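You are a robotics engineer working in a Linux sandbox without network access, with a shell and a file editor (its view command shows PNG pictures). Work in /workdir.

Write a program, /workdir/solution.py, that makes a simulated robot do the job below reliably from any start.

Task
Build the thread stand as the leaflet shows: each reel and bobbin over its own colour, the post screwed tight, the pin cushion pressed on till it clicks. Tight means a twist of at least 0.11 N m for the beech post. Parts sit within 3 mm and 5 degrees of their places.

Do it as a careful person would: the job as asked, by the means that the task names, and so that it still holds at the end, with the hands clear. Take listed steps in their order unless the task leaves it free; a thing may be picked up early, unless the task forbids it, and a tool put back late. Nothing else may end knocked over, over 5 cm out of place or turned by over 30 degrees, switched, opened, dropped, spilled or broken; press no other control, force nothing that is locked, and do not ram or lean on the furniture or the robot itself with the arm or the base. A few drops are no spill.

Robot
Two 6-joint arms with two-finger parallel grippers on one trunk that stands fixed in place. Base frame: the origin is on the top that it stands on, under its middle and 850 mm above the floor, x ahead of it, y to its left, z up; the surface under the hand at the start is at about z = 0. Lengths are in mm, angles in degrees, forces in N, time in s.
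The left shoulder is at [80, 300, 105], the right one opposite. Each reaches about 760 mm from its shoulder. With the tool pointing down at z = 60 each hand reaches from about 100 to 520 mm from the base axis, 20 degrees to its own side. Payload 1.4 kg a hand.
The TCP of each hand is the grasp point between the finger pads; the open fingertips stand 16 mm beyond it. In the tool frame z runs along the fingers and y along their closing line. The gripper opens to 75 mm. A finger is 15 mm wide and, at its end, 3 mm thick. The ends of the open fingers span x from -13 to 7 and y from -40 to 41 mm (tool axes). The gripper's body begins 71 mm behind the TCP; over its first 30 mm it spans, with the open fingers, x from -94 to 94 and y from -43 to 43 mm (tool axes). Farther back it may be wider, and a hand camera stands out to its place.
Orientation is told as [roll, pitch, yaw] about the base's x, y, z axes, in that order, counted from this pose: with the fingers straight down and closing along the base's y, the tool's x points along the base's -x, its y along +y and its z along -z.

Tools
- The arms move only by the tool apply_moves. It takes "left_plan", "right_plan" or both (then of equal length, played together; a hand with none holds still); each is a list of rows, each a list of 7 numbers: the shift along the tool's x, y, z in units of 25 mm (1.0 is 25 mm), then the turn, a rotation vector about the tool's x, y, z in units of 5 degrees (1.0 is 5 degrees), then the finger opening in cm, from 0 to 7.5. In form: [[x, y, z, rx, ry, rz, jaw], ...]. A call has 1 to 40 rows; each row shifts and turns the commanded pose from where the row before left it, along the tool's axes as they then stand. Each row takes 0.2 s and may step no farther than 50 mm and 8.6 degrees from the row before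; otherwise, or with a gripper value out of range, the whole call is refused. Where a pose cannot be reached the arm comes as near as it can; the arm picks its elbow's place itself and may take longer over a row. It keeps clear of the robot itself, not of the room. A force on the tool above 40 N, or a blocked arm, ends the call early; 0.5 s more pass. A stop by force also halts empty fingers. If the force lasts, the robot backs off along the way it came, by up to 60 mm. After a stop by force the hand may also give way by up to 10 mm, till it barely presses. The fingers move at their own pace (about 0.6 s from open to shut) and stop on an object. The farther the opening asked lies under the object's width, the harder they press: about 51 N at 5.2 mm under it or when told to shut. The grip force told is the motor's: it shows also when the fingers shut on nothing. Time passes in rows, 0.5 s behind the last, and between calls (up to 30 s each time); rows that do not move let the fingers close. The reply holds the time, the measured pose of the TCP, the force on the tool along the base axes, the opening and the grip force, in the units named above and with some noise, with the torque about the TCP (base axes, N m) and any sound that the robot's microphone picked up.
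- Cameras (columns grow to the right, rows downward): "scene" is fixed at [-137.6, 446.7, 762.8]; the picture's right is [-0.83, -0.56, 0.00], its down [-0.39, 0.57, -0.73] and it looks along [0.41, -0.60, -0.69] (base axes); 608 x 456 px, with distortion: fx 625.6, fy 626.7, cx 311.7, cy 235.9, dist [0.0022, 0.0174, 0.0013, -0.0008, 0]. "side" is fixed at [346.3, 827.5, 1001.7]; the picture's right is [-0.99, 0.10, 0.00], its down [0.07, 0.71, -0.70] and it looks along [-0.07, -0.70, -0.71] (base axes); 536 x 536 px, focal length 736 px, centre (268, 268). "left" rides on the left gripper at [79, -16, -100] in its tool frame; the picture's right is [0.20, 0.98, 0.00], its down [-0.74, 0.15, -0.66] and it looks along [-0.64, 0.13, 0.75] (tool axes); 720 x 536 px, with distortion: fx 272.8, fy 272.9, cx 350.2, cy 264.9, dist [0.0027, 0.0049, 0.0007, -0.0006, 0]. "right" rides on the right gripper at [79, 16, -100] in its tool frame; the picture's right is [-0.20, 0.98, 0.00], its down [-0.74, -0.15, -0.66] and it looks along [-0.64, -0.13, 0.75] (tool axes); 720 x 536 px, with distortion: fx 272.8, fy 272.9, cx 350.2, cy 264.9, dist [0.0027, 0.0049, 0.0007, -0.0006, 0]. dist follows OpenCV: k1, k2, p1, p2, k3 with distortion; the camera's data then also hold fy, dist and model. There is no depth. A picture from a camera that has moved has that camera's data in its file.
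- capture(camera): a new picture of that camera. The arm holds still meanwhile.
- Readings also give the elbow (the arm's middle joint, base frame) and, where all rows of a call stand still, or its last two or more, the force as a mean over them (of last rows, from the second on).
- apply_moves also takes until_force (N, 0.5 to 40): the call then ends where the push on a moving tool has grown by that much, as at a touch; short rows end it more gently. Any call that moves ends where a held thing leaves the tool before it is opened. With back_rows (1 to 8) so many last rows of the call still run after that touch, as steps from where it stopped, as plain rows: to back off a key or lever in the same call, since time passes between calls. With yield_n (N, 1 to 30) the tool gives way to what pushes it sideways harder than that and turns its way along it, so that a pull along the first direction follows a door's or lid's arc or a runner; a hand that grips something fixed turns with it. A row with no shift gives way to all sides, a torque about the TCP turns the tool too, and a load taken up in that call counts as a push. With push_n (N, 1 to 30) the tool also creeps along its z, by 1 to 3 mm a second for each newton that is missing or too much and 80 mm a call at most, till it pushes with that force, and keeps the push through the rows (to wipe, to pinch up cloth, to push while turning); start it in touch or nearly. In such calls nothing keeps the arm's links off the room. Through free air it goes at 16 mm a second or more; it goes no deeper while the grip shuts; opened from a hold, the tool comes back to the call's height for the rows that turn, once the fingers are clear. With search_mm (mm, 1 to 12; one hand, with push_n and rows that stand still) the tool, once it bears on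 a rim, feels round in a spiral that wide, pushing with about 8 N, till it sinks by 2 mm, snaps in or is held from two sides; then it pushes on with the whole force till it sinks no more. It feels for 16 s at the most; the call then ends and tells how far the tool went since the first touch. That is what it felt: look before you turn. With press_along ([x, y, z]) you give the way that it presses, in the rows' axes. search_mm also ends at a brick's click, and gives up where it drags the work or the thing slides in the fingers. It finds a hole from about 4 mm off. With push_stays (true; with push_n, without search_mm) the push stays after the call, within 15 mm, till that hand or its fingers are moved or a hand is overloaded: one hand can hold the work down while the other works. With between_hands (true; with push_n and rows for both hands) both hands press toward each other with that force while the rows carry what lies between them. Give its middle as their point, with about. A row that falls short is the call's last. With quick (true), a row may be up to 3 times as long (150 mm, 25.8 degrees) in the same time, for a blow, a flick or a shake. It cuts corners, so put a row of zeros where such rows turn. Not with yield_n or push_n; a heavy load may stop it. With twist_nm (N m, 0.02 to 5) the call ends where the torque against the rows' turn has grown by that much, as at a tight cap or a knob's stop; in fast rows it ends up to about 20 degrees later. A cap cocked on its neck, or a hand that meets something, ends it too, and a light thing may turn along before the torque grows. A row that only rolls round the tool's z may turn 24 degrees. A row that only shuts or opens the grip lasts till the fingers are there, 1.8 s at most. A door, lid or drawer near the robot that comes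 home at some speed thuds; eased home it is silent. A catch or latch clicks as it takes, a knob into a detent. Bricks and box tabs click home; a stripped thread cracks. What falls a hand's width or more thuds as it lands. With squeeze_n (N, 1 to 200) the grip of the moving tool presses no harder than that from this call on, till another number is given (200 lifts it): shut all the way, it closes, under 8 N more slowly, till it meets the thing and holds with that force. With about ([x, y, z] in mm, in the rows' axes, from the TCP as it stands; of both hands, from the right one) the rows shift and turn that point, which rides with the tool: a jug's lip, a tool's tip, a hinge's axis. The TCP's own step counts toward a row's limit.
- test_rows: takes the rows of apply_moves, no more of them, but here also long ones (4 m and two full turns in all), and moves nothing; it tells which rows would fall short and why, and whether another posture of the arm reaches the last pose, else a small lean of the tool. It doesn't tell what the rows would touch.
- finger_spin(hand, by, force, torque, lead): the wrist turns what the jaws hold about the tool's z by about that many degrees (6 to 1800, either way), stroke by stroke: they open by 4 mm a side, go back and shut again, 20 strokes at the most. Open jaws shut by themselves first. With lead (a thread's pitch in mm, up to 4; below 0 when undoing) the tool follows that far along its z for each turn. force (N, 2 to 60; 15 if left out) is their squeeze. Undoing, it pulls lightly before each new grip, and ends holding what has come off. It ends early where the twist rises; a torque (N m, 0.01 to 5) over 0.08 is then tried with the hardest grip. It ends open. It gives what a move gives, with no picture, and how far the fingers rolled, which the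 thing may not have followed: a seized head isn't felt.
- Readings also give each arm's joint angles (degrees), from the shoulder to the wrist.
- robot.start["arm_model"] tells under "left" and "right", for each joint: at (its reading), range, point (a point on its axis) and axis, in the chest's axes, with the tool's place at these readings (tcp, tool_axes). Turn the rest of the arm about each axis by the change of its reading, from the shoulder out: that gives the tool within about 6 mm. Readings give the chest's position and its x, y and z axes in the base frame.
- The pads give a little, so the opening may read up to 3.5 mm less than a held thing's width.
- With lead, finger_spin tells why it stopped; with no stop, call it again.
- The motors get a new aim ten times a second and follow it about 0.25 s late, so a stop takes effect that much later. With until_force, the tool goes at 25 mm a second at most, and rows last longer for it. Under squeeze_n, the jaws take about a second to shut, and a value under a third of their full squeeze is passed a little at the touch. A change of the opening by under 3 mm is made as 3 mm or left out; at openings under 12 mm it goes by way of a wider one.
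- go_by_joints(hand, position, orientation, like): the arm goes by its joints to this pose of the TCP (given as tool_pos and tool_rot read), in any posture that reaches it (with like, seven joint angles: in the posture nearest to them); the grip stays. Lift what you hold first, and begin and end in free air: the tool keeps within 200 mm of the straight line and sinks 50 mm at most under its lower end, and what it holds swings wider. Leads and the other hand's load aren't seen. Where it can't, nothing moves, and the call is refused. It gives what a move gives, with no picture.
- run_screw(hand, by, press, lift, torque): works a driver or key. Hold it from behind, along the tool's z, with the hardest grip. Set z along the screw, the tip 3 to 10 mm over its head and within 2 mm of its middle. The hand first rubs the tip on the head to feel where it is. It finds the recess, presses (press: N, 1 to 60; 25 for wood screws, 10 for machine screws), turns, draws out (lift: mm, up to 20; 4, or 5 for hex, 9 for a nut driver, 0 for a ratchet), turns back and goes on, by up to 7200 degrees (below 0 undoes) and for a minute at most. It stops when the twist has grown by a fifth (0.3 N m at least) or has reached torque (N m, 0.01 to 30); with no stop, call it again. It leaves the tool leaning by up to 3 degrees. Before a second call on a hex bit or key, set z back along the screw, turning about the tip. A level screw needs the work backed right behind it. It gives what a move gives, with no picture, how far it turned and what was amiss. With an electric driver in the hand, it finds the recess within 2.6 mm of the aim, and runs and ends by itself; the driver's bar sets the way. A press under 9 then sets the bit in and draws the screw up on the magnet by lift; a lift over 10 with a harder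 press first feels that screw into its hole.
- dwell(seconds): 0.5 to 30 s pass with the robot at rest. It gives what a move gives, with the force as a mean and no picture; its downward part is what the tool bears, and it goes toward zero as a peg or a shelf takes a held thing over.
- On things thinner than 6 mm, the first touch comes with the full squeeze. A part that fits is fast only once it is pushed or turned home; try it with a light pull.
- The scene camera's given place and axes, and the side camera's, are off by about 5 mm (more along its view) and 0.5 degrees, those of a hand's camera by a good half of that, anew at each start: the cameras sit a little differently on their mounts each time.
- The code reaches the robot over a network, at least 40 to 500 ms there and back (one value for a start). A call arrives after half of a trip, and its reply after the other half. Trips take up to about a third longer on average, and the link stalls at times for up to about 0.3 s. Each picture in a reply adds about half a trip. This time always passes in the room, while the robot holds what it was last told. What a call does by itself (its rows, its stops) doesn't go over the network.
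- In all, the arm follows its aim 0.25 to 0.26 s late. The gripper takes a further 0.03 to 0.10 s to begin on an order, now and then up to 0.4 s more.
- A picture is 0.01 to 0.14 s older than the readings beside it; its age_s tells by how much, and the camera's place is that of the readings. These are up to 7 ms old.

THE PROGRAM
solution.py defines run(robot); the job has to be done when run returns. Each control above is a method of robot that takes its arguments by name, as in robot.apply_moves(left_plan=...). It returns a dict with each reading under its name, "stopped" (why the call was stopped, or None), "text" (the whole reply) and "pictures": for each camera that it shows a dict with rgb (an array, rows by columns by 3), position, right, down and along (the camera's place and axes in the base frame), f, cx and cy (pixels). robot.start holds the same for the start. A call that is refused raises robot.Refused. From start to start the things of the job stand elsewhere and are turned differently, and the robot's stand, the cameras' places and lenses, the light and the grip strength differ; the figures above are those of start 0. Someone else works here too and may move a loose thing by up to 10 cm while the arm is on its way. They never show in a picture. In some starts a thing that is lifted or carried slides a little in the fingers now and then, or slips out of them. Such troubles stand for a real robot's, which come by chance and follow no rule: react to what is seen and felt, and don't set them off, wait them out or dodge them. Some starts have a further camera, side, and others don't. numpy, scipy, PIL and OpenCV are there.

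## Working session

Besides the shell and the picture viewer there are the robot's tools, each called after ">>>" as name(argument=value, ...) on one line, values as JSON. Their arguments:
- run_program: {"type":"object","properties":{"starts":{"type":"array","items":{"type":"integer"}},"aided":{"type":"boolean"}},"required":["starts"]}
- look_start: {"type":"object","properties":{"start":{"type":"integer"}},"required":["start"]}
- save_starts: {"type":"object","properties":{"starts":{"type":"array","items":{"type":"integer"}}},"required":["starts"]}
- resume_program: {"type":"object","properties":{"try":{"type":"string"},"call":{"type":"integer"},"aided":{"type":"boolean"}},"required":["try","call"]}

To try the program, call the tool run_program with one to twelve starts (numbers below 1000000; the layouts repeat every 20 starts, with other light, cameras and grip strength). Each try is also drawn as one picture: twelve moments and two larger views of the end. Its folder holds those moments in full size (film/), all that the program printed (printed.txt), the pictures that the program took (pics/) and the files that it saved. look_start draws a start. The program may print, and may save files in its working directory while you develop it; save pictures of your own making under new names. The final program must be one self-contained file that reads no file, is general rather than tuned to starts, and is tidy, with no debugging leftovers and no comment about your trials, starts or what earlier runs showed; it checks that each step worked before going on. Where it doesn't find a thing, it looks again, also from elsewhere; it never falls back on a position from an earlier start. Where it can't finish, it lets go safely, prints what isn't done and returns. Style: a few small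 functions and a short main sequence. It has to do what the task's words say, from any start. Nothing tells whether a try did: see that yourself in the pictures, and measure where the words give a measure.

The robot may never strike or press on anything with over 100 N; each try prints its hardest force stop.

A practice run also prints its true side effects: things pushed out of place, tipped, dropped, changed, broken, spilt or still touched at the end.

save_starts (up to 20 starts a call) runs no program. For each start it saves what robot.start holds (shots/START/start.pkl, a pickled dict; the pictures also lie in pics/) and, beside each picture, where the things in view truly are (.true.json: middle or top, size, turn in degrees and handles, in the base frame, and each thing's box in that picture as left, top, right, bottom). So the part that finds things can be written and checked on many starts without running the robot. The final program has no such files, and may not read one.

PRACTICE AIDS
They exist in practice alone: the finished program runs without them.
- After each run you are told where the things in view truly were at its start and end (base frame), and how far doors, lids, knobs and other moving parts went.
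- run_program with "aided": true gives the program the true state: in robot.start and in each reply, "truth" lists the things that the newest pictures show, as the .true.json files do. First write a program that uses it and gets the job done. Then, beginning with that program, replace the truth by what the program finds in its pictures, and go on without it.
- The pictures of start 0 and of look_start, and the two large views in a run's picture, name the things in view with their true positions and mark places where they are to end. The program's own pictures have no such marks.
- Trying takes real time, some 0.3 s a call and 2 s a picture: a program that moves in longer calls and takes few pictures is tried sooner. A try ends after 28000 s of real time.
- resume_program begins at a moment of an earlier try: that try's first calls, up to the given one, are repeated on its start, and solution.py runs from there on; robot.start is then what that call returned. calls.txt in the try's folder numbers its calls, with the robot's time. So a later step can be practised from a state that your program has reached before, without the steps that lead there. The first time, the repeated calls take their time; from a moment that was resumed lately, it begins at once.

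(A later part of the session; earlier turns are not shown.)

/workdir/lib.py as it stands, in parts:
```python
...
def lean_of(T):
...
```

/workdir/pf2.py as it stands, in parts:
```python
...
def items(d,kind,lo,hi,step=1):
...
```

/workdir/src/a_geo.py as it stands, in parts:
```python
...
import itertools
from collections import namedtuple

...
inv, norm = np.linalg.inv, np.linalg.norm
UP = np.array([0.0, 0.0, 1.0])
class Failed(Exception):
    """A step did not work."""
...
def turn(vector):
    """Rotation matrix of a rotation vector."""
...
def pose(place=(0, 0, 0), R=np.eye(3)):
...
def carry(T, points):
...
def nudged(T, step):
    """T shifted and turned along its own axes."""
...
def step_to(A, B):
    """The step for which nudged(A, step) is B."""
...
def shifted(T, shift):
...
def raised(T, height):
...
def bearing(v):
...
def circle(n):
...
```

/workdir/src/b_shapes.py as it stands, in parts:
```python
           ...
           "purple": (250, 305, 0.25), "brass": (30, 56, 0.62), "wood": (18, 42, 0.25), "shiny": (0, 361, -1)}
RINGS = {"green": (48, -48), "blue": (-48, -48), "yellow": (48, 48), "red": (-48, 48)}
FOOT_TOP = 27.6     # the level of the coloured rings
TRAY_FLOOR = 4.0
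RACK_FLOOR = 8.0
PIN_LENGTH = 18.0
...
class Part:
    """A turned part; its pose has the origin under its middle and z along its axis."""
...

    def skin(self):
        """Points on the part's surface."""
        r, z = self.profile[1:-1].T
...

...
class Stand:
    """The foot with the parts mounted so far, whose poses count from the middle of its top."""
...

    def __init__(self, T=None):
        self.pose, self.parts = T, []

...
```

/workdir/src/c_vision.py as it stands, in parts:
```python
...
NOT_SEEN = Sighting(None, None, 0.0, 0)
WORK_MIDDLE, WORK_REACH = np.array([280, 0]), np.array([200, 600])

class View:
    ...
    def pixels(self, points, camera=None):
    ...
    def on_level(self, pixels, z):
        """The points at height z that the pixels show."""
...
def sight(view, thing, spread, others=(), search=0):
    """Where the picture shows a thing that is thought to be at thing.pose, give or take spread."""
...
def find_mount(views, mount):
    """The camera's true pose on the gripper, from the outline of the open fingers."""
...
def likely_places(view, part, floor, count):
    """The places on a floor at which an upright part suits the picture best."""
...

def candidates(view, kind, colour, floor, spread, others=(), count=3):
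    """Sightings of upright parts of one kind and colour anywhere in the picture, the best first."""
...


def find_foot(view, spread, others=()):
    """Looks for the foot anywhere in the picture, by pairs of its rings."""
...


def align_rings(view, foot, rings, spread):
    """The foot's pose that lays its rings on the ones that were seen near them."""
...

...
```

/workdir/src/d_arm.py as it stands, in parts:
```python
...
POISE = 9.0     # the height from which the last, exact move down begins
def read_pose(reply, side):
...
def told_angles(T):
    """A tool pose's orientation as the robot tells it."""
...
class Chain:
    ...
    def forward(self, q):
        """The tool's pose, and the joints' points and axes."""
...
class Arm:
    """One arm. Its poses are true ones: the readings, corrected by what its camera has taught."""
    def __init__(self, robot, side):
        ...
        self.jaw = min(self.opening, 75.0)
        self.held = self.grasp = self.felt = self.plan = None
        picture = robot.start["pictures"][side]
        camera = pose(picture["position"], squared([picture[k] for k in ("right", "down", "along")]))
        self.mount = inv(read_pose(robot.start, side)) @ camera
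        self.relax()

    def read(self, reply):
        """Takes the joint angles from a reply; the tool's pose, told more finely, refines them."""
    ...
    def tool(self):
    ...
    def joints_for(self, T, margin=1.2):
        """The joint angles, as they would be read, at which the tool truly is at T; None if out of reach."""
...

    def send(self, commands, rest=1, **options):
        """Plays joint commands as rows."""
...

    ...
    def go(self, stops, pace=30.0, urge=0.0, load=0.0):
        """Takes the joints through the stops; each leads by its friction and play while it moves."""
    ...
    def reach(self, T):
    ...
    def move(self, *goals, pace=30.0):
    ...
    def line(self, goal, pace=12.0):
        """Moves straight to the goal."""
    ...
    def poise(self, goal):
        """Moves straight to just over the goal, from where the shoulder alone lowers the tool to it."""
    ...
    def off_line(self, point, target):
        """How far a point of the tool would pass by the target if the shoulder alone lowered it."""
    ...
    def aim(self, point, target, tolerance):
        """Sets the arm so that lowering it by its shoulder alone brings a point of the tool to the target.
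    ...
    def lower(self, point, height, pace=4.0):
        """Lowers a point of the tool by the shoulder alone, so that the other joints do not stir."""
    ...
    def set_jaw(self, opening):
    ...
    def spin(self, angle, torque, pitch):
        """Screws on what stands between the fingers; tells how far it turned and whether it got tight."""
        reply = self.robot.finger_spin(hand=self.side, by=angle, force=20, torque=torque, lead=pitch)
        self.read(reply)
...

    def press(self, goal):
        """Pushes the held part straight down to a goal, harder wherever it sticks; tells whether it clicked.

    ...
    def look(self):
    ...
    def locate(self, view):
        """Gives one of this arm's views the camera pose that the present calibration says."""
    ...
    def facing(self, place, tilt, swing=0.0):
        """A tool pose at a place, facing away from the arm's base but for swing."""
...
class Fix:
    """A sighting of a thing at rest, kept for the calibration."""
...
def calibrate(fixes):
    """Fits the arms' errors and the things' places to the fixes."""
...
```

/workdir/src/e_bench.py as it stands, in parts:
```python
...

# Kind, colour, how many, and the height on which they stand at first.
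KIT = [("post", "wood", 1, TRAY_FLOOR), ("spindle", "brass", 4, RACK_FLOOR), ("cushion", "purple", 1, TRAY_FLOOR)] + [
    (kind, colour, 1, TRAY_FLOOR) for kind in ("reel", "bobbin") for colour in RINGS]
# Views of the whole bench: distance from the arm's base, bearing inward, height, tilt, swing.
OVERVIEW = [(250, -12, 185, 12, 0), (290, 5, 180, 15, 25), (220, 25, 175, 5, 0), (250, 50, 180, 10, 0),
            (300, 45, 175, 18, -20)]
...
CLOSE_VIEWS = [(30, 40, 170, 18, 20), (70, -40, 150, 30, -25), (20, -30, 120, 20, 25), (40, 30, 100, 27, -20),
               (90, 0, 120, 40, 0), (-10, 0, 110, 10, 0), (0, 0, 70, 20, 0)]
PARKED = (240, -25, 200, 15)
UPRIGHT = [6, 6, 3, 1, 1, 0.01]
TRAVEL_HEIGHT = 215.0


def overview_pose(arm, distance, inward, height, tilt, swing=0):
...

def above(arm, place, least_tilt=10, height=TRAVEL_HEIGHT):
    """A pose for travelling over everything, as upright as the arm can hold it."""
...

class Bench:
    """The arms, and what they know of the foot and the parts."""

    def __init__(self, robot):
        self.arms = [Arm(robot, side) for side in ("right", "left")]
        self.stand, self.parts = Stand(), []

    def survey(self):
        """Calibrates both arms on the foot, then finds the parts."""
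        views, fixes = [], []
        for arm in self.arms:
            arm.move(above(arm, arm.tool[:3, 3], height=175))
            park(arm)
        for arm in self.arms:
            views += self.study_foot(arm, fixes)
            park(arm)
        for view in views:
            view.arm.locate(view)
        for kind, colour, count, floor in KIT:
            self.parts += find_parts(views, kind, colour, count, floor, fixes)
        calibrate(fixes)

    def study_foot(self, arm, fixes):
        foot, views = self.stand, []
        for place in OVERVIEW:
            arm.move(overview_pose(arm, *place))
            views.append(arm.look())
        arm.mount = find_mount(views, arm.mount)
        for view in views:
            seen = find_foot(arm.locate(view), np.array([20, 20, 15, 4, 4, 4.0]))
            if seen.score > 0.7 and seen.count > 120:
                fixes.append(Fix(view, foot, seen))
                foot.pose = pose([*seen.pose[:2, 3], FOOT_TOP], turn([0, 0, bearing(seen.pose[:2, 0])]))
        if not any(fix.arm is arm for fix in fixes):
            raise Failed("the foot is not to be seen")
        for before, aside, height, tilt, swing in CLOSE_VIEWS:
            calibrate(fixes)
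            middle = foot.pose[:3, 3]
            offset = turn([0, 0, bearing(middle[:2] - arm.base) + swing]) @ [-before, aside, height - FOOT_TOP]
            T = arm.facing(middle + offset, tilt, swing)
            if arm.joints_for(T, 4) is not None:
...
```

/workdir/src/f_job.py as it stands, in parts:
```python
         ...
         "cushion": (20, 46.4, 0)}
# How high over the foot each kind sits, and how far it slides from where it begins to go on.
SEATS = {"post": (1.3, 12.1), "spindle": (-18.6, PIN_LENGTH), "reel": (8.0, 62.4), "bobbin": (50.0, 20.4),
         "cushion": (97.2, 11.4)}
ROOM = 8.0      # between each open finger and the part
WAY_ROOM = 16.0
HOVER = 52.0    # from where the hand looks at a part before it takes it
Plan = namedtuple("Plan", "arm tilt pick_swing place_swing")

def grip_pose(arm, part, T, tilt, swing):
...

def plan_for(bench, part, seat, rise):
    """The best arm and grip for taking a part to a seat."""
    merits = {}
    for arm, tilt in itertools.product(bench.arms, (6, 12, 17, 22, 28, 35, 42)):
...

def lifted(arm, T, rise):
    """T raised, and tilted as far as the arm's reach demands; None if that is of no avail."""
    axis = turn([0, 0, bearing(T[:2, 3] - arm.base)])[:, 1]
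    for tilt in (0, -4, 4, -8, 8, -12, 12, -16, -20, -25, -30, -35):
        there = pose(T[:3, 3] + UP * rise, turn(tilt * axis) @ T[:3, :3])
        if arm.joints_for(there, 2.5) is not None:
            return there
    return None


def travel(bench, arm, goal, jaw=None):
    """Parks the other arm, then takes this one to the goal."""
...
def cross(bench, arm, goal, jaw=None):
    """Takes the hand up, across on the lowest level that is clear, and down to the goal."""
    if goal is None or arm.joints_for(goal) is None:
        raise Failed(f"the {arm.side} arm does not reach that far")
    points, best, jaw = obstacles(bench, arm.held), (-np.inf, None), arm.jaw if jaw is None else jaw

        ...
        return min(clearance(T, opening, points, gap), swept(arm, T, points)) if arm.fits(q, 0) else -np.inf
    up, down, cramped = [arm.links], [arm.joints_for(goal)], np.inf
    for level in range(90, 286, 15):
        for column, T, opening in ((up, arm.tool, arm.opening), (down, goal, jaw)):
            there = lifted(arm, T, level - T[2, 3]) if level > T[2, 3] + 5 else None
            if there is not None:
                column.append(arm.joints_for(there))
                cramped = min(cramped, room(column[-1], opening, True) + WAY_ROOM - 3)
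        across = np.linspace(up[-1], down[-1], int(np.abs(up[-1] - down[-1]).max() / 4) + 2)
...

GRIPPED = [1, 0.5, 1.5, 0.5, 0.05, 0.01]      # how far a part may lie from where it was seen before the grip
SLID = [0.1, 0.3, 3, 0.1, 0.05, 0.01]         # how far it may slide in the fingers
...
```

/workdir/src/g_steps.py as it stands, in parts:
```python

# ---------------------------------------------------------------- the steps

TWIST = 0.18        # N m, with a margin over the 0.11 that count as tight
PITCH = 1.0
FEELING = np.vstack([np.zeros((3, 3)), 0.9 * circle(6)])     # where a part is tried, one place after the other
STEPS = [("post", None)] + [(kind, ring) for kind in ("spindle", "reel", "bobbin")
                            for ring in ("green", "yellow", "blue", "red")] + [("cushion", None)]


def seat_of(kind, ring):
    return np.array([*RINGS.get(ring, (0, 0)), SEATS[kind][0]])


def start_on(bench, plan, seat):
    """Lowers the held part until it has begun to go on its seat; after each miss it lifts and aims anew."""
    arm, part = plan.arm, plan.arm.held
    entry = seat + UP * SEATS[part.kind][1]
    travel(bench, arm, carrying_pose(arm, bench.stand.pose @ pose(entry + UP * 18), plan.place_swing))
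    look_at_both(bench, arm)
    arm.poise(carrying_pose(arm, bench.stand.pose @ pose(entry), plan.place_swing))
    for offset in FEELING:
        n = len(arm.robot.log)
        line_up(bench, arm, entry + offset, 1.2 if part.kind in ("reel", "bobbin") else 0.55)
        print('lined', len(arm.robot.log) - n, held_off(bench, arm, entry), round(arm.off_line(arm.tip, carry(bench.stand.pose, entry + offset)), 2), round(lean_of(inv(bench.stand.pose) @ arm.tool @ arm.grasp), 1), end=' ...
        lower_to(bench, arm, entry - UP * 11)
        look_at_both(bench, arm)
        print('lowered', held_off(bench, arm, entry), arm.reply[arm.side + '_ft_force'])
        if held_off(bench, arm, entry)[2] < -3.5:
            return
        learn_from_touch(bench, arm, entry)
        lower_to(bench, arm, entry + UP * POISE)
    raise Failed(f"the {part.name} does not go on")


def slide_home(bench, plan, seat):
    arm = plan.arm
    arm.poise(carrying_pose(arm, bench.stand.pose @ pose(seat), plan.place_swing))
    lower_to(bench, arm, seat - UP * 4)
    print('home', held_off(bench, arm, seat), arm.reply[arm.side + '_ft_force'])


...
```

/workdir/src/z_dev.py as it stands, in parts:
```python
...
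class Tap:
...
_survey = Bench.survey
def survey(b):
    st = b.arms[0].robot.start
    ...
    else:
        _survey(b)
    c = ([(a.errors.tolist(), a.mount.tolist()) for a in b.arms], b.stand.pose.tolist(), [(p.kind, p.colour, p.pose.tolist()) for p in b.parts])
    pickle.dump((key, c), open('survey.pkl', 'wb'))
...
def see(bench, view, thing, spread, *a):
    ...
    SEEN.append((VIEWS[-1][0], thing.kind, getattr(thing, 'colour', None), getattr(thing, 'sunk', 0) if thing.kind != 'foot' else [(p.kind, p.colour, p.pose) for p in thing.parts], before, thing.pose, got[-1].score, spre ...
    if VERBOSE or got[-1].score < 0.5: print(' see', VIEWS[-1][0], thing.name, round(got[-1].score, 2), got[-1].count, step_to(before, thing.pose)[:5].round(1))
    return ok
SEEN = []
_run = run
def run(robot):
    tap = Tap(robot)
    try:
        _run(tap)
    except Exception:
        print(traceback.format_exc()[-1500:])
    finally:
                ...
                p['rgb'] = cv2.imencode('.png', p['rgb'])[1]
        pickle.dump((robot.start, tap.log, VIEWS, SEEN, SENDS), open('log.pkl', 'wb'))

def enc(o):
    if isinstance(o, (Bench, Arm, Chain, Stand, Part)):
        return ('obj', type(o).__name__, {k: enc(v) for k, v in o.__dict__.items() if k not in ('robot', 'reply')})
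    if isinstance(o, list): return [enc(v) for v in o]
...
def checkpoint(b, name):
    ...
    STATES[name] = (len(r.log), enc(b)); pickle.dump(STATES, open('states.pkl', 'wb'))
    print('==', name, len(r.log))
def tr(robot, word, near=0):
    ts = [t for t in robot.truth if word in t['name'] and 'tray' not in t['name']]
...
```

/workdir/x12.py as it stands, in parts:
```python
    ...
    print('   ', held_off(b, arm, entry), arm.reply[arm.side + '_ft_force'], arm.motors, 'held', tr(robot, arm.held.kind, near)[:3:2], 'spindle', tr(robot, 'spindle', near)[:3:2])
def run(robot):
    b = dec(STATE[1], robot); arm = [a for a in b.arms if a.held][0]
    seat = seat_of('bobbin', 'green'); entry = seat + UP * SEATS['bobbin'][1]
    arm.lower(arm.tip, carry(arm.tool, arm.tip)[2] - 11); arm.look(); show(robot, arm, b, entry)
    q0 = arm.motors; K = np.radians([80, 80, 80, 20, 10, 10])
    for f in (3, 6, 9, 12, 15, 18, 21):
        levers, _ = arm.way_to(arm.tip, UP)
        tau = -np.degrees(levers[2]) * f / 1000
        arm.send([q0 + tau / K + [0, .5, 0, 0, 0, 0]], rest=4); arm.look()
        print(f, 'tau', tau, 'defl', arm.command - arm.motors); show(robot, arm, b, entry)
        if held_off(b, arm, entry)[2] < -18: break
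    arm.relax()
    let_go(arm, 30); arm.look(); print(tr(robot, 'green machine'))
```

```bash
cd /workdir; python3 - <<'E'
def sub(f,a,b):
    s=open(f).read();assert a in s,(f,a);open(f,'w').write(s.replace(a,b))
def cut(f,a,b,new):
    s=open(f).read();i=s.index(a);j=s.index(b,i) if b else len(s);open(f,'w').write(s[:i]+new+s[j:])
f='src/d_arm.py'
cut(f,"    def send(self","    def go(",'''    def call(self, control, **arguments):
        try:
            self.read(control(**arguments))
        except self.robot.Refused as why:
            raise Failed(f"the {self.side} arm refused: {why}") from None

    def send(self, commands, rest=1):
        """Plays joint commands as rows."""
        rows, T = [], self.chain.forward(self.command)[0]
        for q in commands:
            goal = self.chain.forward(q)[0]
            step = step_to(T, goal)
            for left in range(int(max(norm(step[:3]) / 45, norm(step[3:]) / 8)) + 1, 0, -1):
                step = step_to(T, goal) / left
                rows.append([*(step[:3] / 25).tolist(), *(step[3:] / 5).tolist(), self.jaw / 10])
                T = nudged(T, step)
            self.command = q
        rows += [[0.0] * 6 + [self.jaw / 10]] * rest
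        for i in range(0, len(rows), 40):
            self.call(self.robot.apply_moves, **{self.side + "_plan": rows[i:i + 40]})
            if self.reply["stopped"] or "out of reach" in self.reply["text"]:
                raise Failed(f"the {self.side} arm was stopped: {self.reply['stopped'] or 'out of reach'}")

    def relax(self):
        """Sets the command to where the arm is, so that no joint pulls."""
        q, T = self.motors, self.chain.forward(self.motors)[0]
        self.call(self.robot.go_by_joints, hand=self.side, position=T[:3, 3].tolist(),
                  orientation=told_angles(T).tolist(), like=np.insert(q, 2, 0).tolist())
        self.command = q

''')
cut(f,"        reply = self.robot.finger_spin","    def press",'''        self.call(self.robot.finger_spin, hand=self.side, by=angle, force=20, torque=torque, lead=pitch)
        outcome = self.reply["fingers rolled"], "torque asked for" in self.reply["text"]
        self.relax()
        return outcome

''')
sub(f,"self.held = self.grasp = self.felt = self.plan = None","self.held = self.grasp = self.felt = self.plan = self.taken_at = None")

f='src/c_vision.py'
cut(f,"def find_foot(","def align_rings",'''def find_foot(view, mounted):
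    """Looks for the foot anywhere in the picture, by pairs of its rings."""
    rings = [(np.array(at), view.on_level(view.pixels(s.pose[:3, 3]), FOOT_TOP)[0, :2]) for colour, at in RINGS.items()
             for s in candidates(view, Part("ring", colour), FOOT_TOP, [20, 20, 20, 4, 4, 0.01])]
    best = NOT_SEEN
    for (a, seen_a), (b, seen_b) in itertools.combinations(rings, 2):
        if abs(norm(seen_a - seen_b) - norm(a - b)) < 0.15 * norm(a - b):
            R = turn([0, 0, bearing(seen_a - seen_b) - bearing(a - b)])
            foot = Stand(pose(np.r_[(seen_a + seen_b) / 2 - R[:2, :2] @ (a + b) / 2, FOOT_TOP], R), mounted)
            foot.pose = align_rings(view, foot, rings, ROUGHLY)
            best = max(best, sight(view, foot, ROUGHLY), key=lambda s: s.score * s.count)
            if best.score > 0.75 and best.count > 150:
                break
    return best


''')
cut(f,"def candidates(","def find_foot",'''def candidates(view, part, floor, spread, count=3, guesses=()):
    """Sightings of upright parts like this one anywhere on a floor, or at the guessed places."""
    found = []
    for place, search in [(p, 0) for p in likely_places(view, part, floor, count)] + [(p, 6) for p in guesses]:
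        part.pose = pose(place)
        found.append(sight(view, part, spread, search=search))
    return sorted((s for s in found if s.score > 0.35), key=lambda s: -s.score)


''')
sub(f,"WORK_MIDDLE, WORK","ROUGHLY = np.array([20, 20, 15, 4, 4, 4.0])\nWORK_MIDDLE, WORK")
sub('src/b_shapes.py','''    def __init__(self, T=None):
        self.pose, self.parts = T, []''','''    def __init__(self, T=None, parts=()):
        self.pose, self.parts = T, list(parts)''')

f='src/e_bench.py'
cut(f,"# Kind, colour, how many","# Views of the whole",'''# Each kind: the height on which it stands at first, how high over the foot it sits in the end,
# and how far it slides from where it begins to go on.
FLOORS = {"post": TRAY_FLOOR, "spindle": RACK_FLOOR, "reel": TRAY_FLOOR, "bobbin": TRAY_FLOOR, "cushion": TRAY_FLOOR}
SEATS = {"post": (1.3, 12.1), "spindle": (-18.6, PIN_LENGTH), "reel": (8.0, 62.4), "bobbin": (50.0, 20.4),
         "cushion": (97.2, 11.4)}


class Step:
    """One part to be mounted; seat and entry are places of its lower end, counted from the foot."""

    def __init__(self, kind, colour, ring=None):
        self.kind, self.colour = kind, colour
        self.name = f"{colour} {kind}" + (f" over the {ring} ring" if ring else "")
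        self.seat = np.array([*RINGS.get(ring, (0, 0)), SEATS[kind][0]])
        self.entry = self.seat + UP * SEATS[kind][1]


STEPS = [Step("post", "wood"), *(Step("spindle", "brass", ring) for ring in RINGS),
         *(Step(kind, ring, ring) for kind in ("reel", "bobbin") for ring in RINGS), Step("cushion", "purple")]
''')
sub('src/b_shapes.py','RINGS = {"green": (48, -48), "blue": (-48, -48), "yellow": (48, 48), "red": (-48, 48)}','RINGS = {"green": (48, -48), "yellow": (48, 48), "blue": (-48, -48), "red": (-48, 48)}')
cut(f,"def above(","class Bench",'''def overview_poses(arm, attempt):
    """Where the hand looks at the bench from; each attempt has other places."""
    change = np.array([[0, 0, 0, 0, 0], [-30, 10, 0, 0, -12], [25, -10, 0, 5, 12]])[attempt % 3]
    poses = [overview_pose(arm, *(place + change)) for place in OVERVIEW]
    return [T for T in poses if arm.joints_for(T, 3) is not None]


def park(arm, height=215.0):
    """Takes the hand up, as upright as the arm can hold it there, and aside."""
    poses = (arm.facing(np.r_[arm.tool[:2, 3], height], tilt) for tilt in range(10, 60, 3))
    arm.move(*itertools.islice((T for T in poses if arm.joints_for(T, 4) is not None), 1), overview_pose(arm, *PARKED))


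''')
sub(f,"TRAVEL_HEIGHT = 215.0\n","")
cut(f,"class Bench",None,'''class Bench:
    """The arms, and what they know of the foot and the loose parts."""

    def __init__(self, robot):
        self.arms = [Arm(robot, side) for side in ("right", "left")]
        self.stand, self.parts = Stand(), []

    @property
    def steps_left(self):
        return STEPS[len(self.stand.parts):]

    @property
    def holder(self):
        return next((arm for arm in self.arms if arm.held), None)

    def survey(self, attempt):
        """Calibrates both arms on the foot, then finds the parts."""
        views, fixes = [], []
        for arm in self.arms:
            arm.relax()
            park(arm, 175)
        for arm in self.arms:
            views += self.study_foot(arm, attempt, fixes)
            park(arm)
        fixes += self.find_loose_parts([view.arm.locate(view) for view in views])
        calibrate(fixes)

    def study_foot(self, arm, attempt, fixes):
        foot, views = self.stand, []
        for T in overview_poses(arm, attempt):
            arm.move(T)
            views.append(arm.look())
        arm.mount = find_mount(views, arm.mount)
        fixes += self.find_stand([arm.locate(view) for view in views])
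        for before, aside, height, tilt, swing in CLOSE_VIEWS:
            calibrate(fixes)
            middle = foot.pose[:3, 3]
            offset = turn([0, 0, bearing(middle[:2] - arm.base) + swing]) @ [-before, aside, height - FOOT_TOP]
            T = arm.facing(middle + offset, tilt, swing)
            if arm.joints_for(T, 4) is not None:
                arm.move(T)
                view = arm.look()
                seen = sight(view, foot, [8, 8, 8, 2, 2, 2], search=15)
                if seen.score > 0.7:
                    fixes.append(Fix(view, foot, seen))
        calibrate(fixes)
        return views

    def find_stand(self, views):
        """Finds the foot where it was or anywhere else."""
        foot, fixes, least = self.stand, [], 0.7 - 0.02 * len(self.stand.parts)
        for view in views:
            seen = sight(view, foot, ROUGHLY, search=15) if foot.parts else NOT_SEEN
            if seen.score < least:
                seen = find_foot(view, foot.parts)
            if seen.score > least and seen.count > 120:
                fixes.append(Fix(view, foot, seen))
                foot.pose = pose([*seen.pose[:2, 3], FOOT_TOP], turn([0, 0, bearing(seen.pose[:2, 0])]))
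        if not fixes:
            raise Failed("the foot is not to be seen")
        return fixes

    def find_loose_parts(self, views):
        """Finds the parts that are still to be mounted; the next one may have been started on its seat."""
        self.parts, fixes, first = [], [], self.steps_left[0]
        on_seat = carry(self.stand.pose, np.linspace(first.seat, first.entry, 4))
        for (kind, colour), count in Counter((step.kind, step.colour) for step in self.steps_left).items():
            guesses = on_seat if (kind, colour) == (first.kind, first.colour) else ()
            sightings = [(view, seen) for view in views
                         for seen in candidates(view, Part(kind, colour), FLOORS[kind], UPRIGHT, count + 2, guesses)
                         if not self.stand.has(kind, seen.pose)]
            for T, group in agreed_places(sightings, count):
                if abs(T[2, 3] - FLOORS[kind]) < 6:
                    T[2, 3] = FLOORS[kind]
                self.parts.append(Part(kind, colour, T))
                fixes += [Fix(view, self.parts[-1], seen) for view, seen in group if seen.score > 0.55]
        return fixes


def agreed_places(sightings, count):
    """The places on which the sightings agree best, each with the sightings that show it."""
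    for _ in range(count):
        if not sightings:
            return
        places = np.array([seen.pose[:3, 3] for _, seen in sightings])
        votes = np.array([seen.score ** 4 * min(seen.count, 60) for _, seen in sightings])
        near = norm(places[:, None] - places, axis=2) < 9
        group = near[(near @ votes).argmax()]
        middle = np.average(places[group], 0, votes[group])
        yield pose(middle), list(itertools.compress(sightings, group))
        sightings = list(itertools.compress(sightings, norm(places - middle, axis=1) > 30))
''')
sub('src/b_shapes.py','''    def skin(self):
        return carry(self.pose, np.vstack([UP''','''    def has(self, kind, T):
        """Whether a mounted part of this kind is at T."""
        return any(p.kind == kind and norm(carry(self.pose, p.pose[:3, 3]) - T[:3, 3]) < 20 for p in self.parts)

    def skin(self):
        return carry(self.pose, np.vstack([UP''')
sub('src/a_geo.py',"from collections import namedtuple","from collections import Counter, namedtuple")
sub('src/d_arm.py',"        self.mount = inv(read_pose(robot.start, side)) @ camera\n        self.relax()\n","        self.mount = inv(read_pose(robot.start, side)) @ camera\n        self.command = self.motors\n")

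f='src/f_job.py'
cut(f,"# How high over the foot each kind","ROOM = 8.0","")
sub(f,'''def plan_for(bench, part, seat, rise):
    """The best arm and grip for taking a part to a seat."""
    merits = {}''','''def plan_for(bench, part, step):
    """The best arm and grip for taking a part to its seat."""
    merits, seat, rise = {}, bench.stand.pose @ pose(step.seat), step.entry[2] - step.seat[2] + APPROACH''')
sub(f,"Plan = namedtuple","APPROACH = 18.0     # how high over its entry a part arrives\nPlan = namedtuple")
cut(f,"GRIPPED = [",None,'''# How far a held part may lie from where it is thought to be: after the grip, later on, and after a slip.
GRIPPED, STEADY, SLIPPED = [4, 0.6, 4, 0.5, 0.5, 0.01], [0.1, 0.3, 3, 0.1, 0.05, 0.01], [6, 0.6, 8, 0.5, 6, 0.01]
TCP = np.zeros(3)


def see(bench, view, thing, spread, search=12, least=0.4):
    """Corrects a thing's pose by a view, if that shows it."""
    seen = sight(view, thing, spread, [t for t in [bench.stand, *bench.parts] if t is not thing], search)
    if seen.score > least:
        thing.pose = seen.pose
    return seen.score > least


def see_stand(bench, view):
    return see(bench, view, bench.stand, [3, 3, 2, 1, 1, 1])


def holds_on(arm):
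    return arm.opening > HOLDS[arm.held.kind][1] - 4.5


def look_at_held(bench, arm, spread=STEADY):
    """Corrects the grasp by a new picture, and gives that picture."""
    part, view = arm.held, arm.look()
    if not holds_on(arm):
        raise Failed(f"the {part.name} is not in the hand")
    part.pose, least = arm.tool @ arm.grasp, 0.62 if part.kind in ("post", "spindle") else 0.45
    if see(bench, view, part, spread, 6, least) or see(bench, view, part, SLIPPED, 20, least + 0.05):
        see(bench, view, part, spread, 0, least)
    arm.grasp = inv(arm.tool) @ part.pose
    return view


def grip(bench, part, plan):
    """Closes the fingers on a part, guided by eye."""
    arm = plan.arm

    def place():
        return grip_pose(arm, part, part.pose, plan.tilt, plan.pick_swing)
    travel(bench, arm, lifted(arm, place(), HOVER), HOLDS[part.kind][1] + 2 * ROOM)
    if not see(bench, arm.look(), part, [5, 5, 2, 0.7, 0.7, 0.01], 15):
        raise Failed(f"the {part.name} is not where it was")
    if norm(arm.tool[:2, 3] - place()[:2, 3]) > 4:
        arm.move(lifted(arm, place(), HOVER))
    arm.poise(place())
    if not see(bench, arm.look(), part, [2, 2, 1, 0.5, 0.5, 0.01]):
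        raise Failed(f"the {part.name} is not where it was")
    arm.aim(TCP, place()[:3, 3], 1.3)
    for _ in range(3):
        if arm.tool[2, 3] > place()[2, 3] + 2.5:
            arm.lower(TCP, place()[2, 3])
    arm.set_jaw(0)
    grasp = inv(arm.tool) @ part.pose
    axis = grasp[:3, 2] * [1, 0, 1] / norm(grasp[::2, 2])
    arm.held, arm.grasp = part, pose(grasp[:3, 3] * [1, 0, 1], np.c_[np.cross([0, 1, 0], axis), [0, 1, 0], axis])
    arm.plan, arm.taken_at, arm.felt = plan, arm.tool, np.zeros(3)


def carrying_pose(bench, arm, place):
    """The tool's pose at which the held part is upright at a place on the stand."""
    T = bench.stand.pose @ pose(place)
    heading = bearing(T[:2, 3] - arm.base) + arm.plan.place_swing - bearing(T[:2, 0])
    return T @ pose(R=turn([0, 0, heading])) @ inv(shifted(arm.grasp, arm.felt))


def held_off(bench, arm, place):
    """Where the held part is, counted from a place on the stand."""
    return carry(inv(bench.stand.pose), carry(arm.tool, arm.tip)) - place


def line_up(bench, arm, place, tolerance):
    """Aims the held part at a place on the stand just under it, and checks that by eye."""
    for _ in range(4):
        arm.aim(arm.tip, carry(bench.stand.pose, place), 0.8 * tolerance)
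        see_stand(bench, look_at_held(bench, arm))
        if arm.off_line(arm.tip, carry(bench.stand.pose, place)) < tolerance:
            return


def lower_to(bench, arm, place):
    arm.lower(arm.tip, carry(bench.stand.pose, place)[2])


def learn_from_touch(bench, arm, rim):
    """The held part bears on a rim of known height: that tells how far along the camera's ray it is."""
    ray = arm.tip - arm.mount[:3, 3]
    arm.felt = arm.felt - ray * np.clip(held_off(bench, arm, rim)[2], -3, 3) / (arm.tool[2, :3] @ ray)


def let_go(arm):
    part, arm.held = arm.held, None
    part.pose = arm.tool @ arm.grasp
    arm.set_jaw(HOLDS[part.kind][1] + 2 * ROOM)
    arm.line(lifted(arm, arm.tool, 30))


def put_back(bench, arm):
    """Sets the held part down where it was taken."""
    sunk = PIN_LENGTH if arm.held.kind == "spindle" else 0.0
    place = carry(arm.taken_at, arm.tip)
    travel(bench, arm, raised(arm.taken_at, sunk + APPROACH))
    arm.poise(raised(arm.taken_at, sunk))
    arm.aim(arm.tip, place + UP * sunk, 0.5)
    arm.lower(arm.tip, place[2] - 3)
    let_go(arm)
''')
cut(f,"def lifted(","def travel",'''def lifted(arm, T, rise):
    """T raised, and tilted as far as the arm's reach demands."""
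    axis = turn([0, 0, bearing(T[:2, 3] - arm.base)])[:, 1]
    for tilt in (0, -4, 4, -8, 8, -12, 12, -16, -20, -25, -30, -35):
        there = pose(T[:3, 3] + UP * rise, turn(tilt * axis) @ T[:3, :3])
        if arm.joints_for(there, 2.5) is not None:
            return there
    return raised(T, rise)


''')
sub(f,'''    if goal is None or arm.joints_for(goal) is None:
        raise Failed(f"the {arm.side} arm does not reach that far")
''','')
sub(f,"[arm.joints_for(goal)], np.inf","[arm.reach(goal)], np.inf")
sub(f,'''            there = lifted(arm, T, level - T[2, 3]) if level > T[2, 3] + 5 else None
            if there is not None:
                column.append(arm.joints_for(there))
                cramped = min(cramped, room(column[-1], opening, True) + WAY_ROOM - 3)''','''            q = arm.joints_for(lifted(arm, T, level - T[2, 3])) if level > T[2, 3] + 5 else None
            if q is not None:
                column.append(q)
                cramped = min(cramped, room(q, opening, True) + WAY_ROOM - 3)''')

open('src/g_steps.py','w').write('''

# ---------------------------------------------------------------- the steps

TWIST = 0.18        # N m, with a margin over the 0.11 that count as tight
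PITCH = 1.0
FEELING = np.vstack([np.zeros((3, 3)), circle(6)[[0, 3, 1, 4, 2, 5]]])     # where a part is tried, one place after the other
LEEWAY = {"post": 0.55, "spindle": 0.55, "reel": 1.2, "bobbin": 1.2, "cushion": 0.55}     # how well each kind is aimed
SNUG = ("bobbin", "cushion")     # these go on only under force
ATTEMPTS = 5


def is_started(bench, arm, step, depth):
    """Whether the held part is on its seat by at least that depth."""
    off = held_off(bench, arm, step.entry)
    return norm(off[:2]) < 7 and off[2] < -depth


def take(bench, step):
    """Grips the nearest part that suits the step, and lifts it unless it is on its seat already."""
    parts = [part for part in bench.parts if (part.kind, part.colour) == (step.kind, step.colour)]
    if not parts:
        raise Failed("it is not to be seen")
    part = min(parts, key=lambda p: norm(p.pose[:3, 3] - carry(bench.stand.pose, step.seat)))
    plan = plan_for(bench, part, step)
    grip(bench, part, plan)
    if not is_started(bench, plan.arm, step, -3):
        part.sunk = 0.0
        plan.arm.line(raised(plan.arm.tool, 25))
    see_stand(bench, look_at_held(bench, plan.arm, GRIPPED))
    return plan.arm


def start_on(bench, arm, step):
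    """Lowers the held part until it goes on its seat; after each miss it lifts and aims anew."""
    travel(bench, arm, carrying_pose(bench, arm, step.entry + UP * APPROACH))
    if not see_stand(bench, look_at_held(bench, arm, GRIPPED)):
        raise Failed("the foot is not where it was")
    arm.poise(carrying_pose(bench, arm, step.entry))
    for offset in 1.7 * LEEWAY[step.kind] * FEELING:
        line_up(bench, arm, step.entry + offset, LEEWAY[step.kind])
        lower_to(bench, arm, step.entry - UP * 11)
        if step.kind in SNUG:
            push_home(bench, arm, step)
        see_stand(bench, look_at_held(bench, arm))
        if is_started(bench, arm, step, 6 if step.kind in SNUG else 3.5):
            return
        learn_from_touch(bench, arm, step.entry)
        lower_to(bench, arm, step.entry + UP * POISE)
    raise Failed("it does not go on")


def push_home(bench, arm, step):
    if arm.press(carrying_pose(bench, arm, step.seat)) and step.kind == "cushion":
        bench.clicked = True


def slide_home(bench, arm, step):
    """Takes a part that is started on its seat all the way down."""
    if step.kind not in SNUG and held_off(bench, arm, step.seat)[2] > 2:
        arm.poise(carrying_pose(bench, arm, step.seat))
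        lower_to(bench, arm, step.seat - UP * 4)
    if held_off(bench, arm, step.seat)[2] > 2 or (step.kind == "cushion" and not bench.clicked):
        push_home(bench, arm, step)
    if step.kind == "cushion" and not bench.clicked:
        raise Failed("it does not click")


def screw_tight(bench, post, step):
    """Turns the post, which stands on its stud, until the twist has twice risen to what is asked."""
    def place(arm):
        return raised(grip_pose(arm, post, bench.stand.pose @ pose(step.seat), 0, 0), 5)
    arms = [arm for arm in bench.arms if arm.joints_for(place(arm), 2) is not None]
    if not arms:
        raise Failed("no hand reaches straight over it")
    arm = min(arms, key=lambda a: norm(a.base - post.pose[:2, 3]))
    travel(bench, arm, lifted(arm, place(arm), HOVER), HOLDS["post"][1] + 2 * ROOM)
    for _ in range(10):
        post.pose = bench.stand.pose @ pose(step.seat + UP * 2)
        view = arm.look()
        if not (see_stand(bench, view) and see(bench, view, post, [2, 2, 3, 1, 1, 0.01])):
            raise Failed("it is not on its stud")
        arm.line(lifted(arm, place(arm), 14))
        arm.line(place(arm))
        rolled, tight = arm.spin(360, TWIST, PITCH)
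        arm.line(lifted(arm, place(arm), 14))
        if tight and rolled < 20:
            return arm
    raise Failed("it does not get tight")


def confirm(bench, arm, part, step):
    """Checks by eye that the part sits on its seat; from then on it counts as mounted."""
    view = arm.look()
    see_stand(bench, view)
    part.pose, part.sunk = bench.stand.pose @ pose(step.seat), max(-step.seat[2], 0)
    seen = see(bench, view, part, [2, 2, 3, 2, 2, 0.01], 8)
    off = step_to(bench.stand.pose @ pose(step.seat), part.pose)
    if not seen or norm(off[:3]) > 2.7 or norm(off[3:5]) > 4.5:
        raise Failed("it does not sit on its seat")
    part.pose = pose(step.seat)
    bench.parts.remove(part)
    bench.stand.parts.append(part)


def mount(bench, step):
    """Takes one part to its seat, from wherever it is."""
    arm = bench.holder or take(bench, step)
    part = arm.held
    if not is_started(bench, arm, step, -3):
        start_on(bench, arm, step)
    if step.kind != "post":
        slide_home(bench, arm, step)
    let_go(arm)
    if step.kind == "post":
        arm = screw_tight(bench, part, step)
    confirm(bench, arm, part, step)


def free_hand(bench):
    """Opens a hand that has lost its part, or whose part is safe on its seat."""
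    for arm in bench.arms:
        arm.relax()
    arm = bench.holder
    if arm and (not holds_on(arm) or is_started(bench, arm, bench.steps_left[0], 2)):
        let_go(arm)


def look_round(bench, attempt):
    """Finds the foot anew, and the loose parts too if no hand holds one."""
    views = []
    for arm in bench.arms:
        for T in [] if arm.held else overview_poses(arm, attempt):
            travel(bench, arm, T, 75.0)
            views.append(arm.look())
    bench.find_stand(views)
    if not bench.holder:
        bench.find_loose_parts(views)


def clear_hands(bench):
    """Sets down what a hand still holds, and takes both hands aside."""
    free_hand(bench)
    if bench.holder:
        put_back(bench, bench.holder)
    for arm in bench.arms:
        travel(bench, arm, overview_pose(arm, *PARKED))


def persist(name, work):
    """Calls work(attempt) until it succeeds, a few times at the most; tells whether it did."""
    for attempt in range(ATTEMPTS):
        try:
            work(attempt)
            return True
        except Failed as why:
            print(f"{name}: {why}")
    return False


def do_step(bench, step, attempt):
    if attempt:
        free_hand(bench)
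        look_round(bench, attempt - 1)
    mount(bench, step)
''')
open('src/h_main.py','w').write('''

def run(robot):
    bench = Bench(robot)
    if persist("survey", bench.survey):
        for step in STEPS:
            if not persist(step.name, lambda attempt: do_step(bench, step, attempt)):
                break
        persist("clearing the hands", lambda attempt: clear_hands(bench))
    if bench.steps_left:
        print("Not done:", ", ".join(step.name for step in bench.steps_left))
    else:
        print("The thread stand is built.")
''')
sub('src/e_bench.py',"self.stand, self.parts = Stand(), []","self.stand, self.parts, self.clicked = Stand(), [], False")
E
grep -n "SLID\|seat_of\|KIT\|above(" src/*.py
```

```text
src/z_dev.py:32:            a.move(above(a, a.tool[:3, 3], height=175)); park(a)
```

```bash
cd /workdir; python3 - <<'E'
def sub(f,a,b):
    s=open(f).read();assert a in s,(f,a);open(f,'w').write(s.replace(a,b))
def cut(f,a,b,new):
    s=open(f).read();i=s.index(a);j=s.index(b,i) if b else len(s);open(f,'w').write(s[:i]+new+s[j:])
cut('src/g_steps.py',"    if not is_started(bench, plan.arm, step, -3):","    return plan.arm",'''    if is_started(bench, plan.arm, step, -3):
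        see_stand(bench, look_at_held(bench, plan.arm, GRIPPED))
    else:
        part.sunk = 0.0
        plan.arm.line(raised(plan.arm.tool, 25))
        look_at_held(bench, plan.arm, GRIPPED)
''')
f='src/z_dev.py'
sub(f,"def survey(b):","def survey(b, attempt=0):\n    global BENCH; BENCH = b")
sub(f,"a.move(above(a, a.tool[:3, 3], height=175)); park(a)","a.relax(); park(a, 175)")
sub(f,"        _survey(b)\n","        _survey(b, attempt)\n    note('errors', [a.errors[:6].round(1).tolist() for a in b.arms], len(b.parts))\n")
cut(f,"    if VERBOSE or got","    return ok","    if got[-1].score < 0.55 or not ok or spread is SLIPPED: note('   see', thing.name, round(got[-1].score, 2), got[-1].count, ok, spread, step_to(before, thing.pose)[:5].round(1))\n")
sub(f,"    tap = Tap(robot)\n","    global TAP\n    tap = TAP = Tap(robot)\n")
sub(f,"        _run(tap)\n","        _run(tap)\n        verdict(tap)\n")
sub(f,"        pickle.dump((robot.start, tap.log","        open('dev.txt', 'w').write('\\n'.join(NOTES) + '\\n')\n        pickle.dump((robot.start, tap.log")
sub(f,"isinstance(o, (Bench, Arm, Chain, Stand, Part))","isinstance(o, (Bench, Arm, Chain, Stand, Part))")
sub(f,"if k not in ('robot', 'reply')})","if k not in ('robot', 'reply', 'plan')})")
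sub(f,"    print('==', name, len(r.log))\n","")
open(f,'a').write('''
NOTES = []
def note(*a):
    NOTES.append(' '.join(map(str, (len(TAP.log) - 1, *a))))
def true_error(b, arm):
    """estimate minus truth of the held part's middle against the foot: along the ray, sideways, up"""
    f = [t for t in TAP.truth or [] if 'foot' in t['name']]; p = arm.held
    c = [t for t in TAP.truth or [] if p.kind in t['name'] and 'tray' not in t['name']]
    if not f or not c: return None
    mid = carry(arm.tool @ arm.grasp, UP * p.height / 2); ray = mid - (arm.tool @ arm.mount)[:3, 3]; ray /= norm(ray)
    est = mid + arm.tool[:3, :3] @ arm.felt - b.stand.pose[:3, 3]
    t = min(c, key=lambda t: norm(np.array(t['centre']) - [*f[0]['centre'][:2], 27.6] - est))
    side = np.cross(ray, UP); side /= norm(side)
    return (np.array([ray, side, np.cross(side, ray)]) @ (est - t['centre'] + np.array([*f[0]['centre'][:2], 27.6]))).round(1), t['tilt']
def wrap(name, after, owner=None):
    old = getattr(owner, name) if owner else globals()[name]
    def new(*a, **k):
        r = old(*a, **k); after(r, *a, **k); return r
    setattr(owner, name, new) if owner else globals().__setitem__(name, new)
def _held(b, arm): return held_off(b, arm, b.steps_left[0].entry).round(1), arm.reply[arm.side + '_ft_force']
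wrap('plan_for', lambda r, b, part, step: note('==', step.name, r.arm.side, r[1:], part.pose[:3, 3].round()))
wrap('line_up', lambda r, b, arm, *a: note(' lined', _held(b, arm)[0], 'lean', round(lean_of(inv(b.stand.pose) @ arm.tool @ arm.grasp), 1), 'err', true_error(b, arm)))
wrap('lower_to', lambda r, b, arm, place: note(' lowered', *_held(b, arm)))
wrap('press', lambda r, arm, goal: note(' pressed', r, *_held(BENCH, arm), [(round(o.get(arm.side + '_tool_pos', [0] * 3)[2], 1), o.get(arm.side + '_ft_force', [0] * 3)[2]) for n, k, o in TAP.log[-16:]]), Arm)
wrap('spin', lambda r, *a: note(' spin', r), Arm)
wrap('confirm', lambda r, b, arm, part, step: (note(' confirmed', step_to(SEEN[-1][4], SEEN[-1][5])[:5].round(1), round(SEEN[-1][6], 2)), checkpoint(b, str(len(b.stand.parts)))))
wrap('look_round', lambda r, b, n: note(' looked round', b.stand.pose[:3, 3].round(), [(p.name, p.pose[:3, 3].round().tolist()) for p in b.parts]))
_init = Failed.__init__
def _failed(self, why):
    Exception.__init__(self, why); note('FAILED', why, [(t['name'], t['centre'], t['tilt']) for t in TAP.truth or [] if t['tilt'] > 8])
Failed.__init__ = _failed
def verdict(tap):
    if not tap.truth: return
    seen = {}
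    for cam in ('scene',):
        tap.capture(camera=cam)
    T = tap.truth; f = [t for t in T if 'foot' in t['name']][0]
    want = {'spindle': 54, 'reel': 57, 'bobbin': 84, 'post': 83, 'cushion': 142}
    bad = []
    for t in T:
        k = [k for k in want if k in t['name'] and 'tray' not in t['name']]
        if k:
            d = norm(np.array(t['centre'][:2]) - f['centre'][:2]) - (0 if k[0] in ('post', 'cushion') else 67.9)
            if abs(d) > 2 or abs(t['centre'][2] - want[k[0]]) > 1 or t['tilt'] > 3: bad.append((t['name'], t['centre'], t['tilt']))
    print('VERDICT', len(T), 'off:', bad, 'calls', len(tap.log))
''')
E
echo "" > x0.py; ./mk.sh x0.py; python3 -m pyflakes lib.py 2>/dev/null | head; python3 -c "import lib"
```

```text
(no output)
```

>>> run_program(starts=[21,30], aided=true)

```text
start 21: the program ran to its end; ended at 1272 s after 739 calls; force stops 0; side effects: none; picture: runs/027_start21/film.png
truly, at the start (base frame, mm): stone stand foot middle [304.0, -59.0, 21.0], turned -94.0 degrees; brass spindle middle [345.0, 232.0, 53.0], turned -90.0 degrees; red cotton reel middle [330.0, -302.0, 25.0], turned -89.0 degrees; red machine bobbin middle [259.0, -252.0, 10.0], turned -89.0 degrees; brass spindle middle [345.0, 187.0, 53.0], turned -90.0 degrees; blue cotton reel middle [328.0, -200.0, 25.0], turned -89.0 degrees; blue machine bobbin middle [261.0, -354.0, 10.0], turned -89.0 degrees; brass spindle middle [345.0, 143.0, 53.0], turned -90.0 degrees; yellow cotton reel middle [331.0, -353.0, 25.0], turned -89.0 degrees; yellow machine bobbin middle [258.0, -201.0, 10.0], turned -89.0 degrees; brass spindle middle [345.0, 97.0, 53.0], turned -90.0 degrees; green cotton reel middle [329.0, -251.0, 25.0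], turned -89.0 degrees; green machine bobbin middle [260.0, -303.0, 10.0], turned -89.0 degrees; beech post middle [268.0, 210.0, 58.0], turned -90.0 degrees; purple pin cushion middle [268.0, 125.0, 22.0], turned -90.0 degrees; reel tray middle [295.0, -277.0, 6.0], turned -89.0 degrees
truly, at the end (base frame, mm): stone stand foot middle [304.0, -59.0, 21.0], turned -94.0 degrees; brass spindle middle [260.0, -7.0, 54.0], turned -137.0 degrees; red cotton reel middle [260.0, -8.0, 57.0], turned -58.0 degrees; red machine bobbin middle [260.0, -7.0, 84.0], turned -52.0 degrees; brass spindle middle [253.0, -103.0, 54.0], turned -139.0 degrees; blue cotton reel middle [252.0, -104.0, 57.0], turned -61.0 degrees; blue machine bobbin middle [253.0, -103.0, 84.0], turned -23.0 degrees; brass spindle middle [355.0, -15.0, 54.0], turned -109.0 degrees; yellow cotton reel middle [355.0, -15.0, 57.0], turned 39.0 degrees; yellow machine bobbin middle [355.0, -15.0, 84.0], turned -70.0 degrees; brass spindle middle [348.0, -110.0, 54.0], turned -94.0 degrees; green cotton reel middle [348.0, -110.0, 57.0], turned -113.0 degrees; green machine bobbin middle [348.0, -111.0, 84.0], turned -70.0 degrees; beech post middle [304.0, -59.0, 83.0], turned -128.0 degrees; purple pin cushion middle [268.0, 125.0, 22.0], turned -90.0 degrees; reel tray middle [295.0, -277.0, 6.0], turned -89.0 degrees
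green bobbin over the green ring: the green bobbin is not where it was
purple cushion: the purple cushion is not where it was
purple cushion: the purple cushion is not where it was
purple cushion: the purple cushion is not where it was
purple cushion: the purple cushion is not where it was
purple cushion: the purple cushion is not where it was
Not done: purple cushion
VERDICT 16 off: [('purple pin cushion', [268.0, 125.0, 22.0], 0)] calls 739

start 30: the program ran to its end; ended at 1313 s after 894 calls; force stops 0; side effects: none; picture: runs/027_start30/film.png
truly, at the start (base frame, mm): stone stand foot middle [303.0, -118.0, 21.0], turned -96.0 degrees; brass spindle middle [345.0, 182.0, 53.0], turned -90.0 degrees; red cotton reel middle [335.0, -350.0, 25.0], turned -90.0 degrees; red machine bobbin middle [265.0, -300.0, 10.0], turned -90.0 degrees; brass spindle middle [345.0, 137.0, 53.0], turned -90.0 degrees; blue cotton reel middle [335.0, -248.0, 25.0], turned -90.0 degrees; blue machine bobbin middle [265.0, -402.0, 10.0], turned -90.0 degrees; brass spindle middle [345.0, 93.0, 53.0], turned -90.0 degrees; yellow cotton reel middle [335.0, -402.0, 25.0], turned -90.0 degrees; yellow machine bobbin middle [265.0, -249.0, 10.0], turned -90.0 degrees; brass spindle middle [345.0, 47.0, 53.0], turned -90.0 degrees; green cotton reel middle [335.0, -299.0, 25.0], turned -90.0 degrees; green machine bobbin middle [265.0, -351.0, 10.0], turned -90.0 degrees; beech post middle [268.0, 160.0, 58.0], turned -90.0 degrees; purple pin cushion middle [268.0, 75.0, 22.0], turned -90.0 degrees; reel tray middle [300.0, -325.0, 6.0], turned -90.0 degrees
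truly, at the end (base frame, mm): stone stand foot middle [303.0, -118.0, 21.0], turned -96.0 degrees; brass spindle middle [259.0, -66.0, 54.0], turned -133.0 degrees; red cotton reel middle [259.0, -66.0, 57.0], turned -41.0 degrees; red machine bobbin middle [259.0, -66.0, 84.0], turned -41.0 degrees; brass spindle middle [250.0, -161.0, 54.0], turned -110.0 degrees; blue cotton reel middle [250.0, -161.0, 57.0], turned -79.0 degrees; blue machine bobbin middle [250.0, -161.0, 84.0], turned -29.0 degrees; brass spindle middle [355.0, -75.0, 54.0], turned -106.0 degrees; yellow cotton reel middle [355.0, -76.0, 57.0], turned -45.0 degrees; yellow machine bobbin middle [355.0, -75.0, 84.0], turned -68.0 degrees; brass spindle middle [345.0, -171.0, 54.0], turned -106.0 degrees; green cotton reel middle [345.0, -171.0, 57.0], turned 27.0 degrees; green machine bobbin middle [345.0, -171.0, 84.0], turned -51.0 degrees; beech post middle [303.0, -118.0, 83.0], turned -124.0 degrees; purple pin cushion middle [268.0, 75.0, 22.0], turned -90.0 degrees; reel tray middle [300.0, -325.0, 6.0], turned -90.0 degrees
wood post: it does not go on
purple cushion: the purple cushion is not where it was
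purple cushion: the purple cushion is not where it was
purple cushion: the purple cushion is not where it was
purple cushion: the purple cushion is not where it was
purple cushion: the purple cushion is not where it was
Not done: purple cushion
VERDICT 16 off: [('purple pin cushion', [268.0, 75.0, 22.0], 0)] calls 894
```

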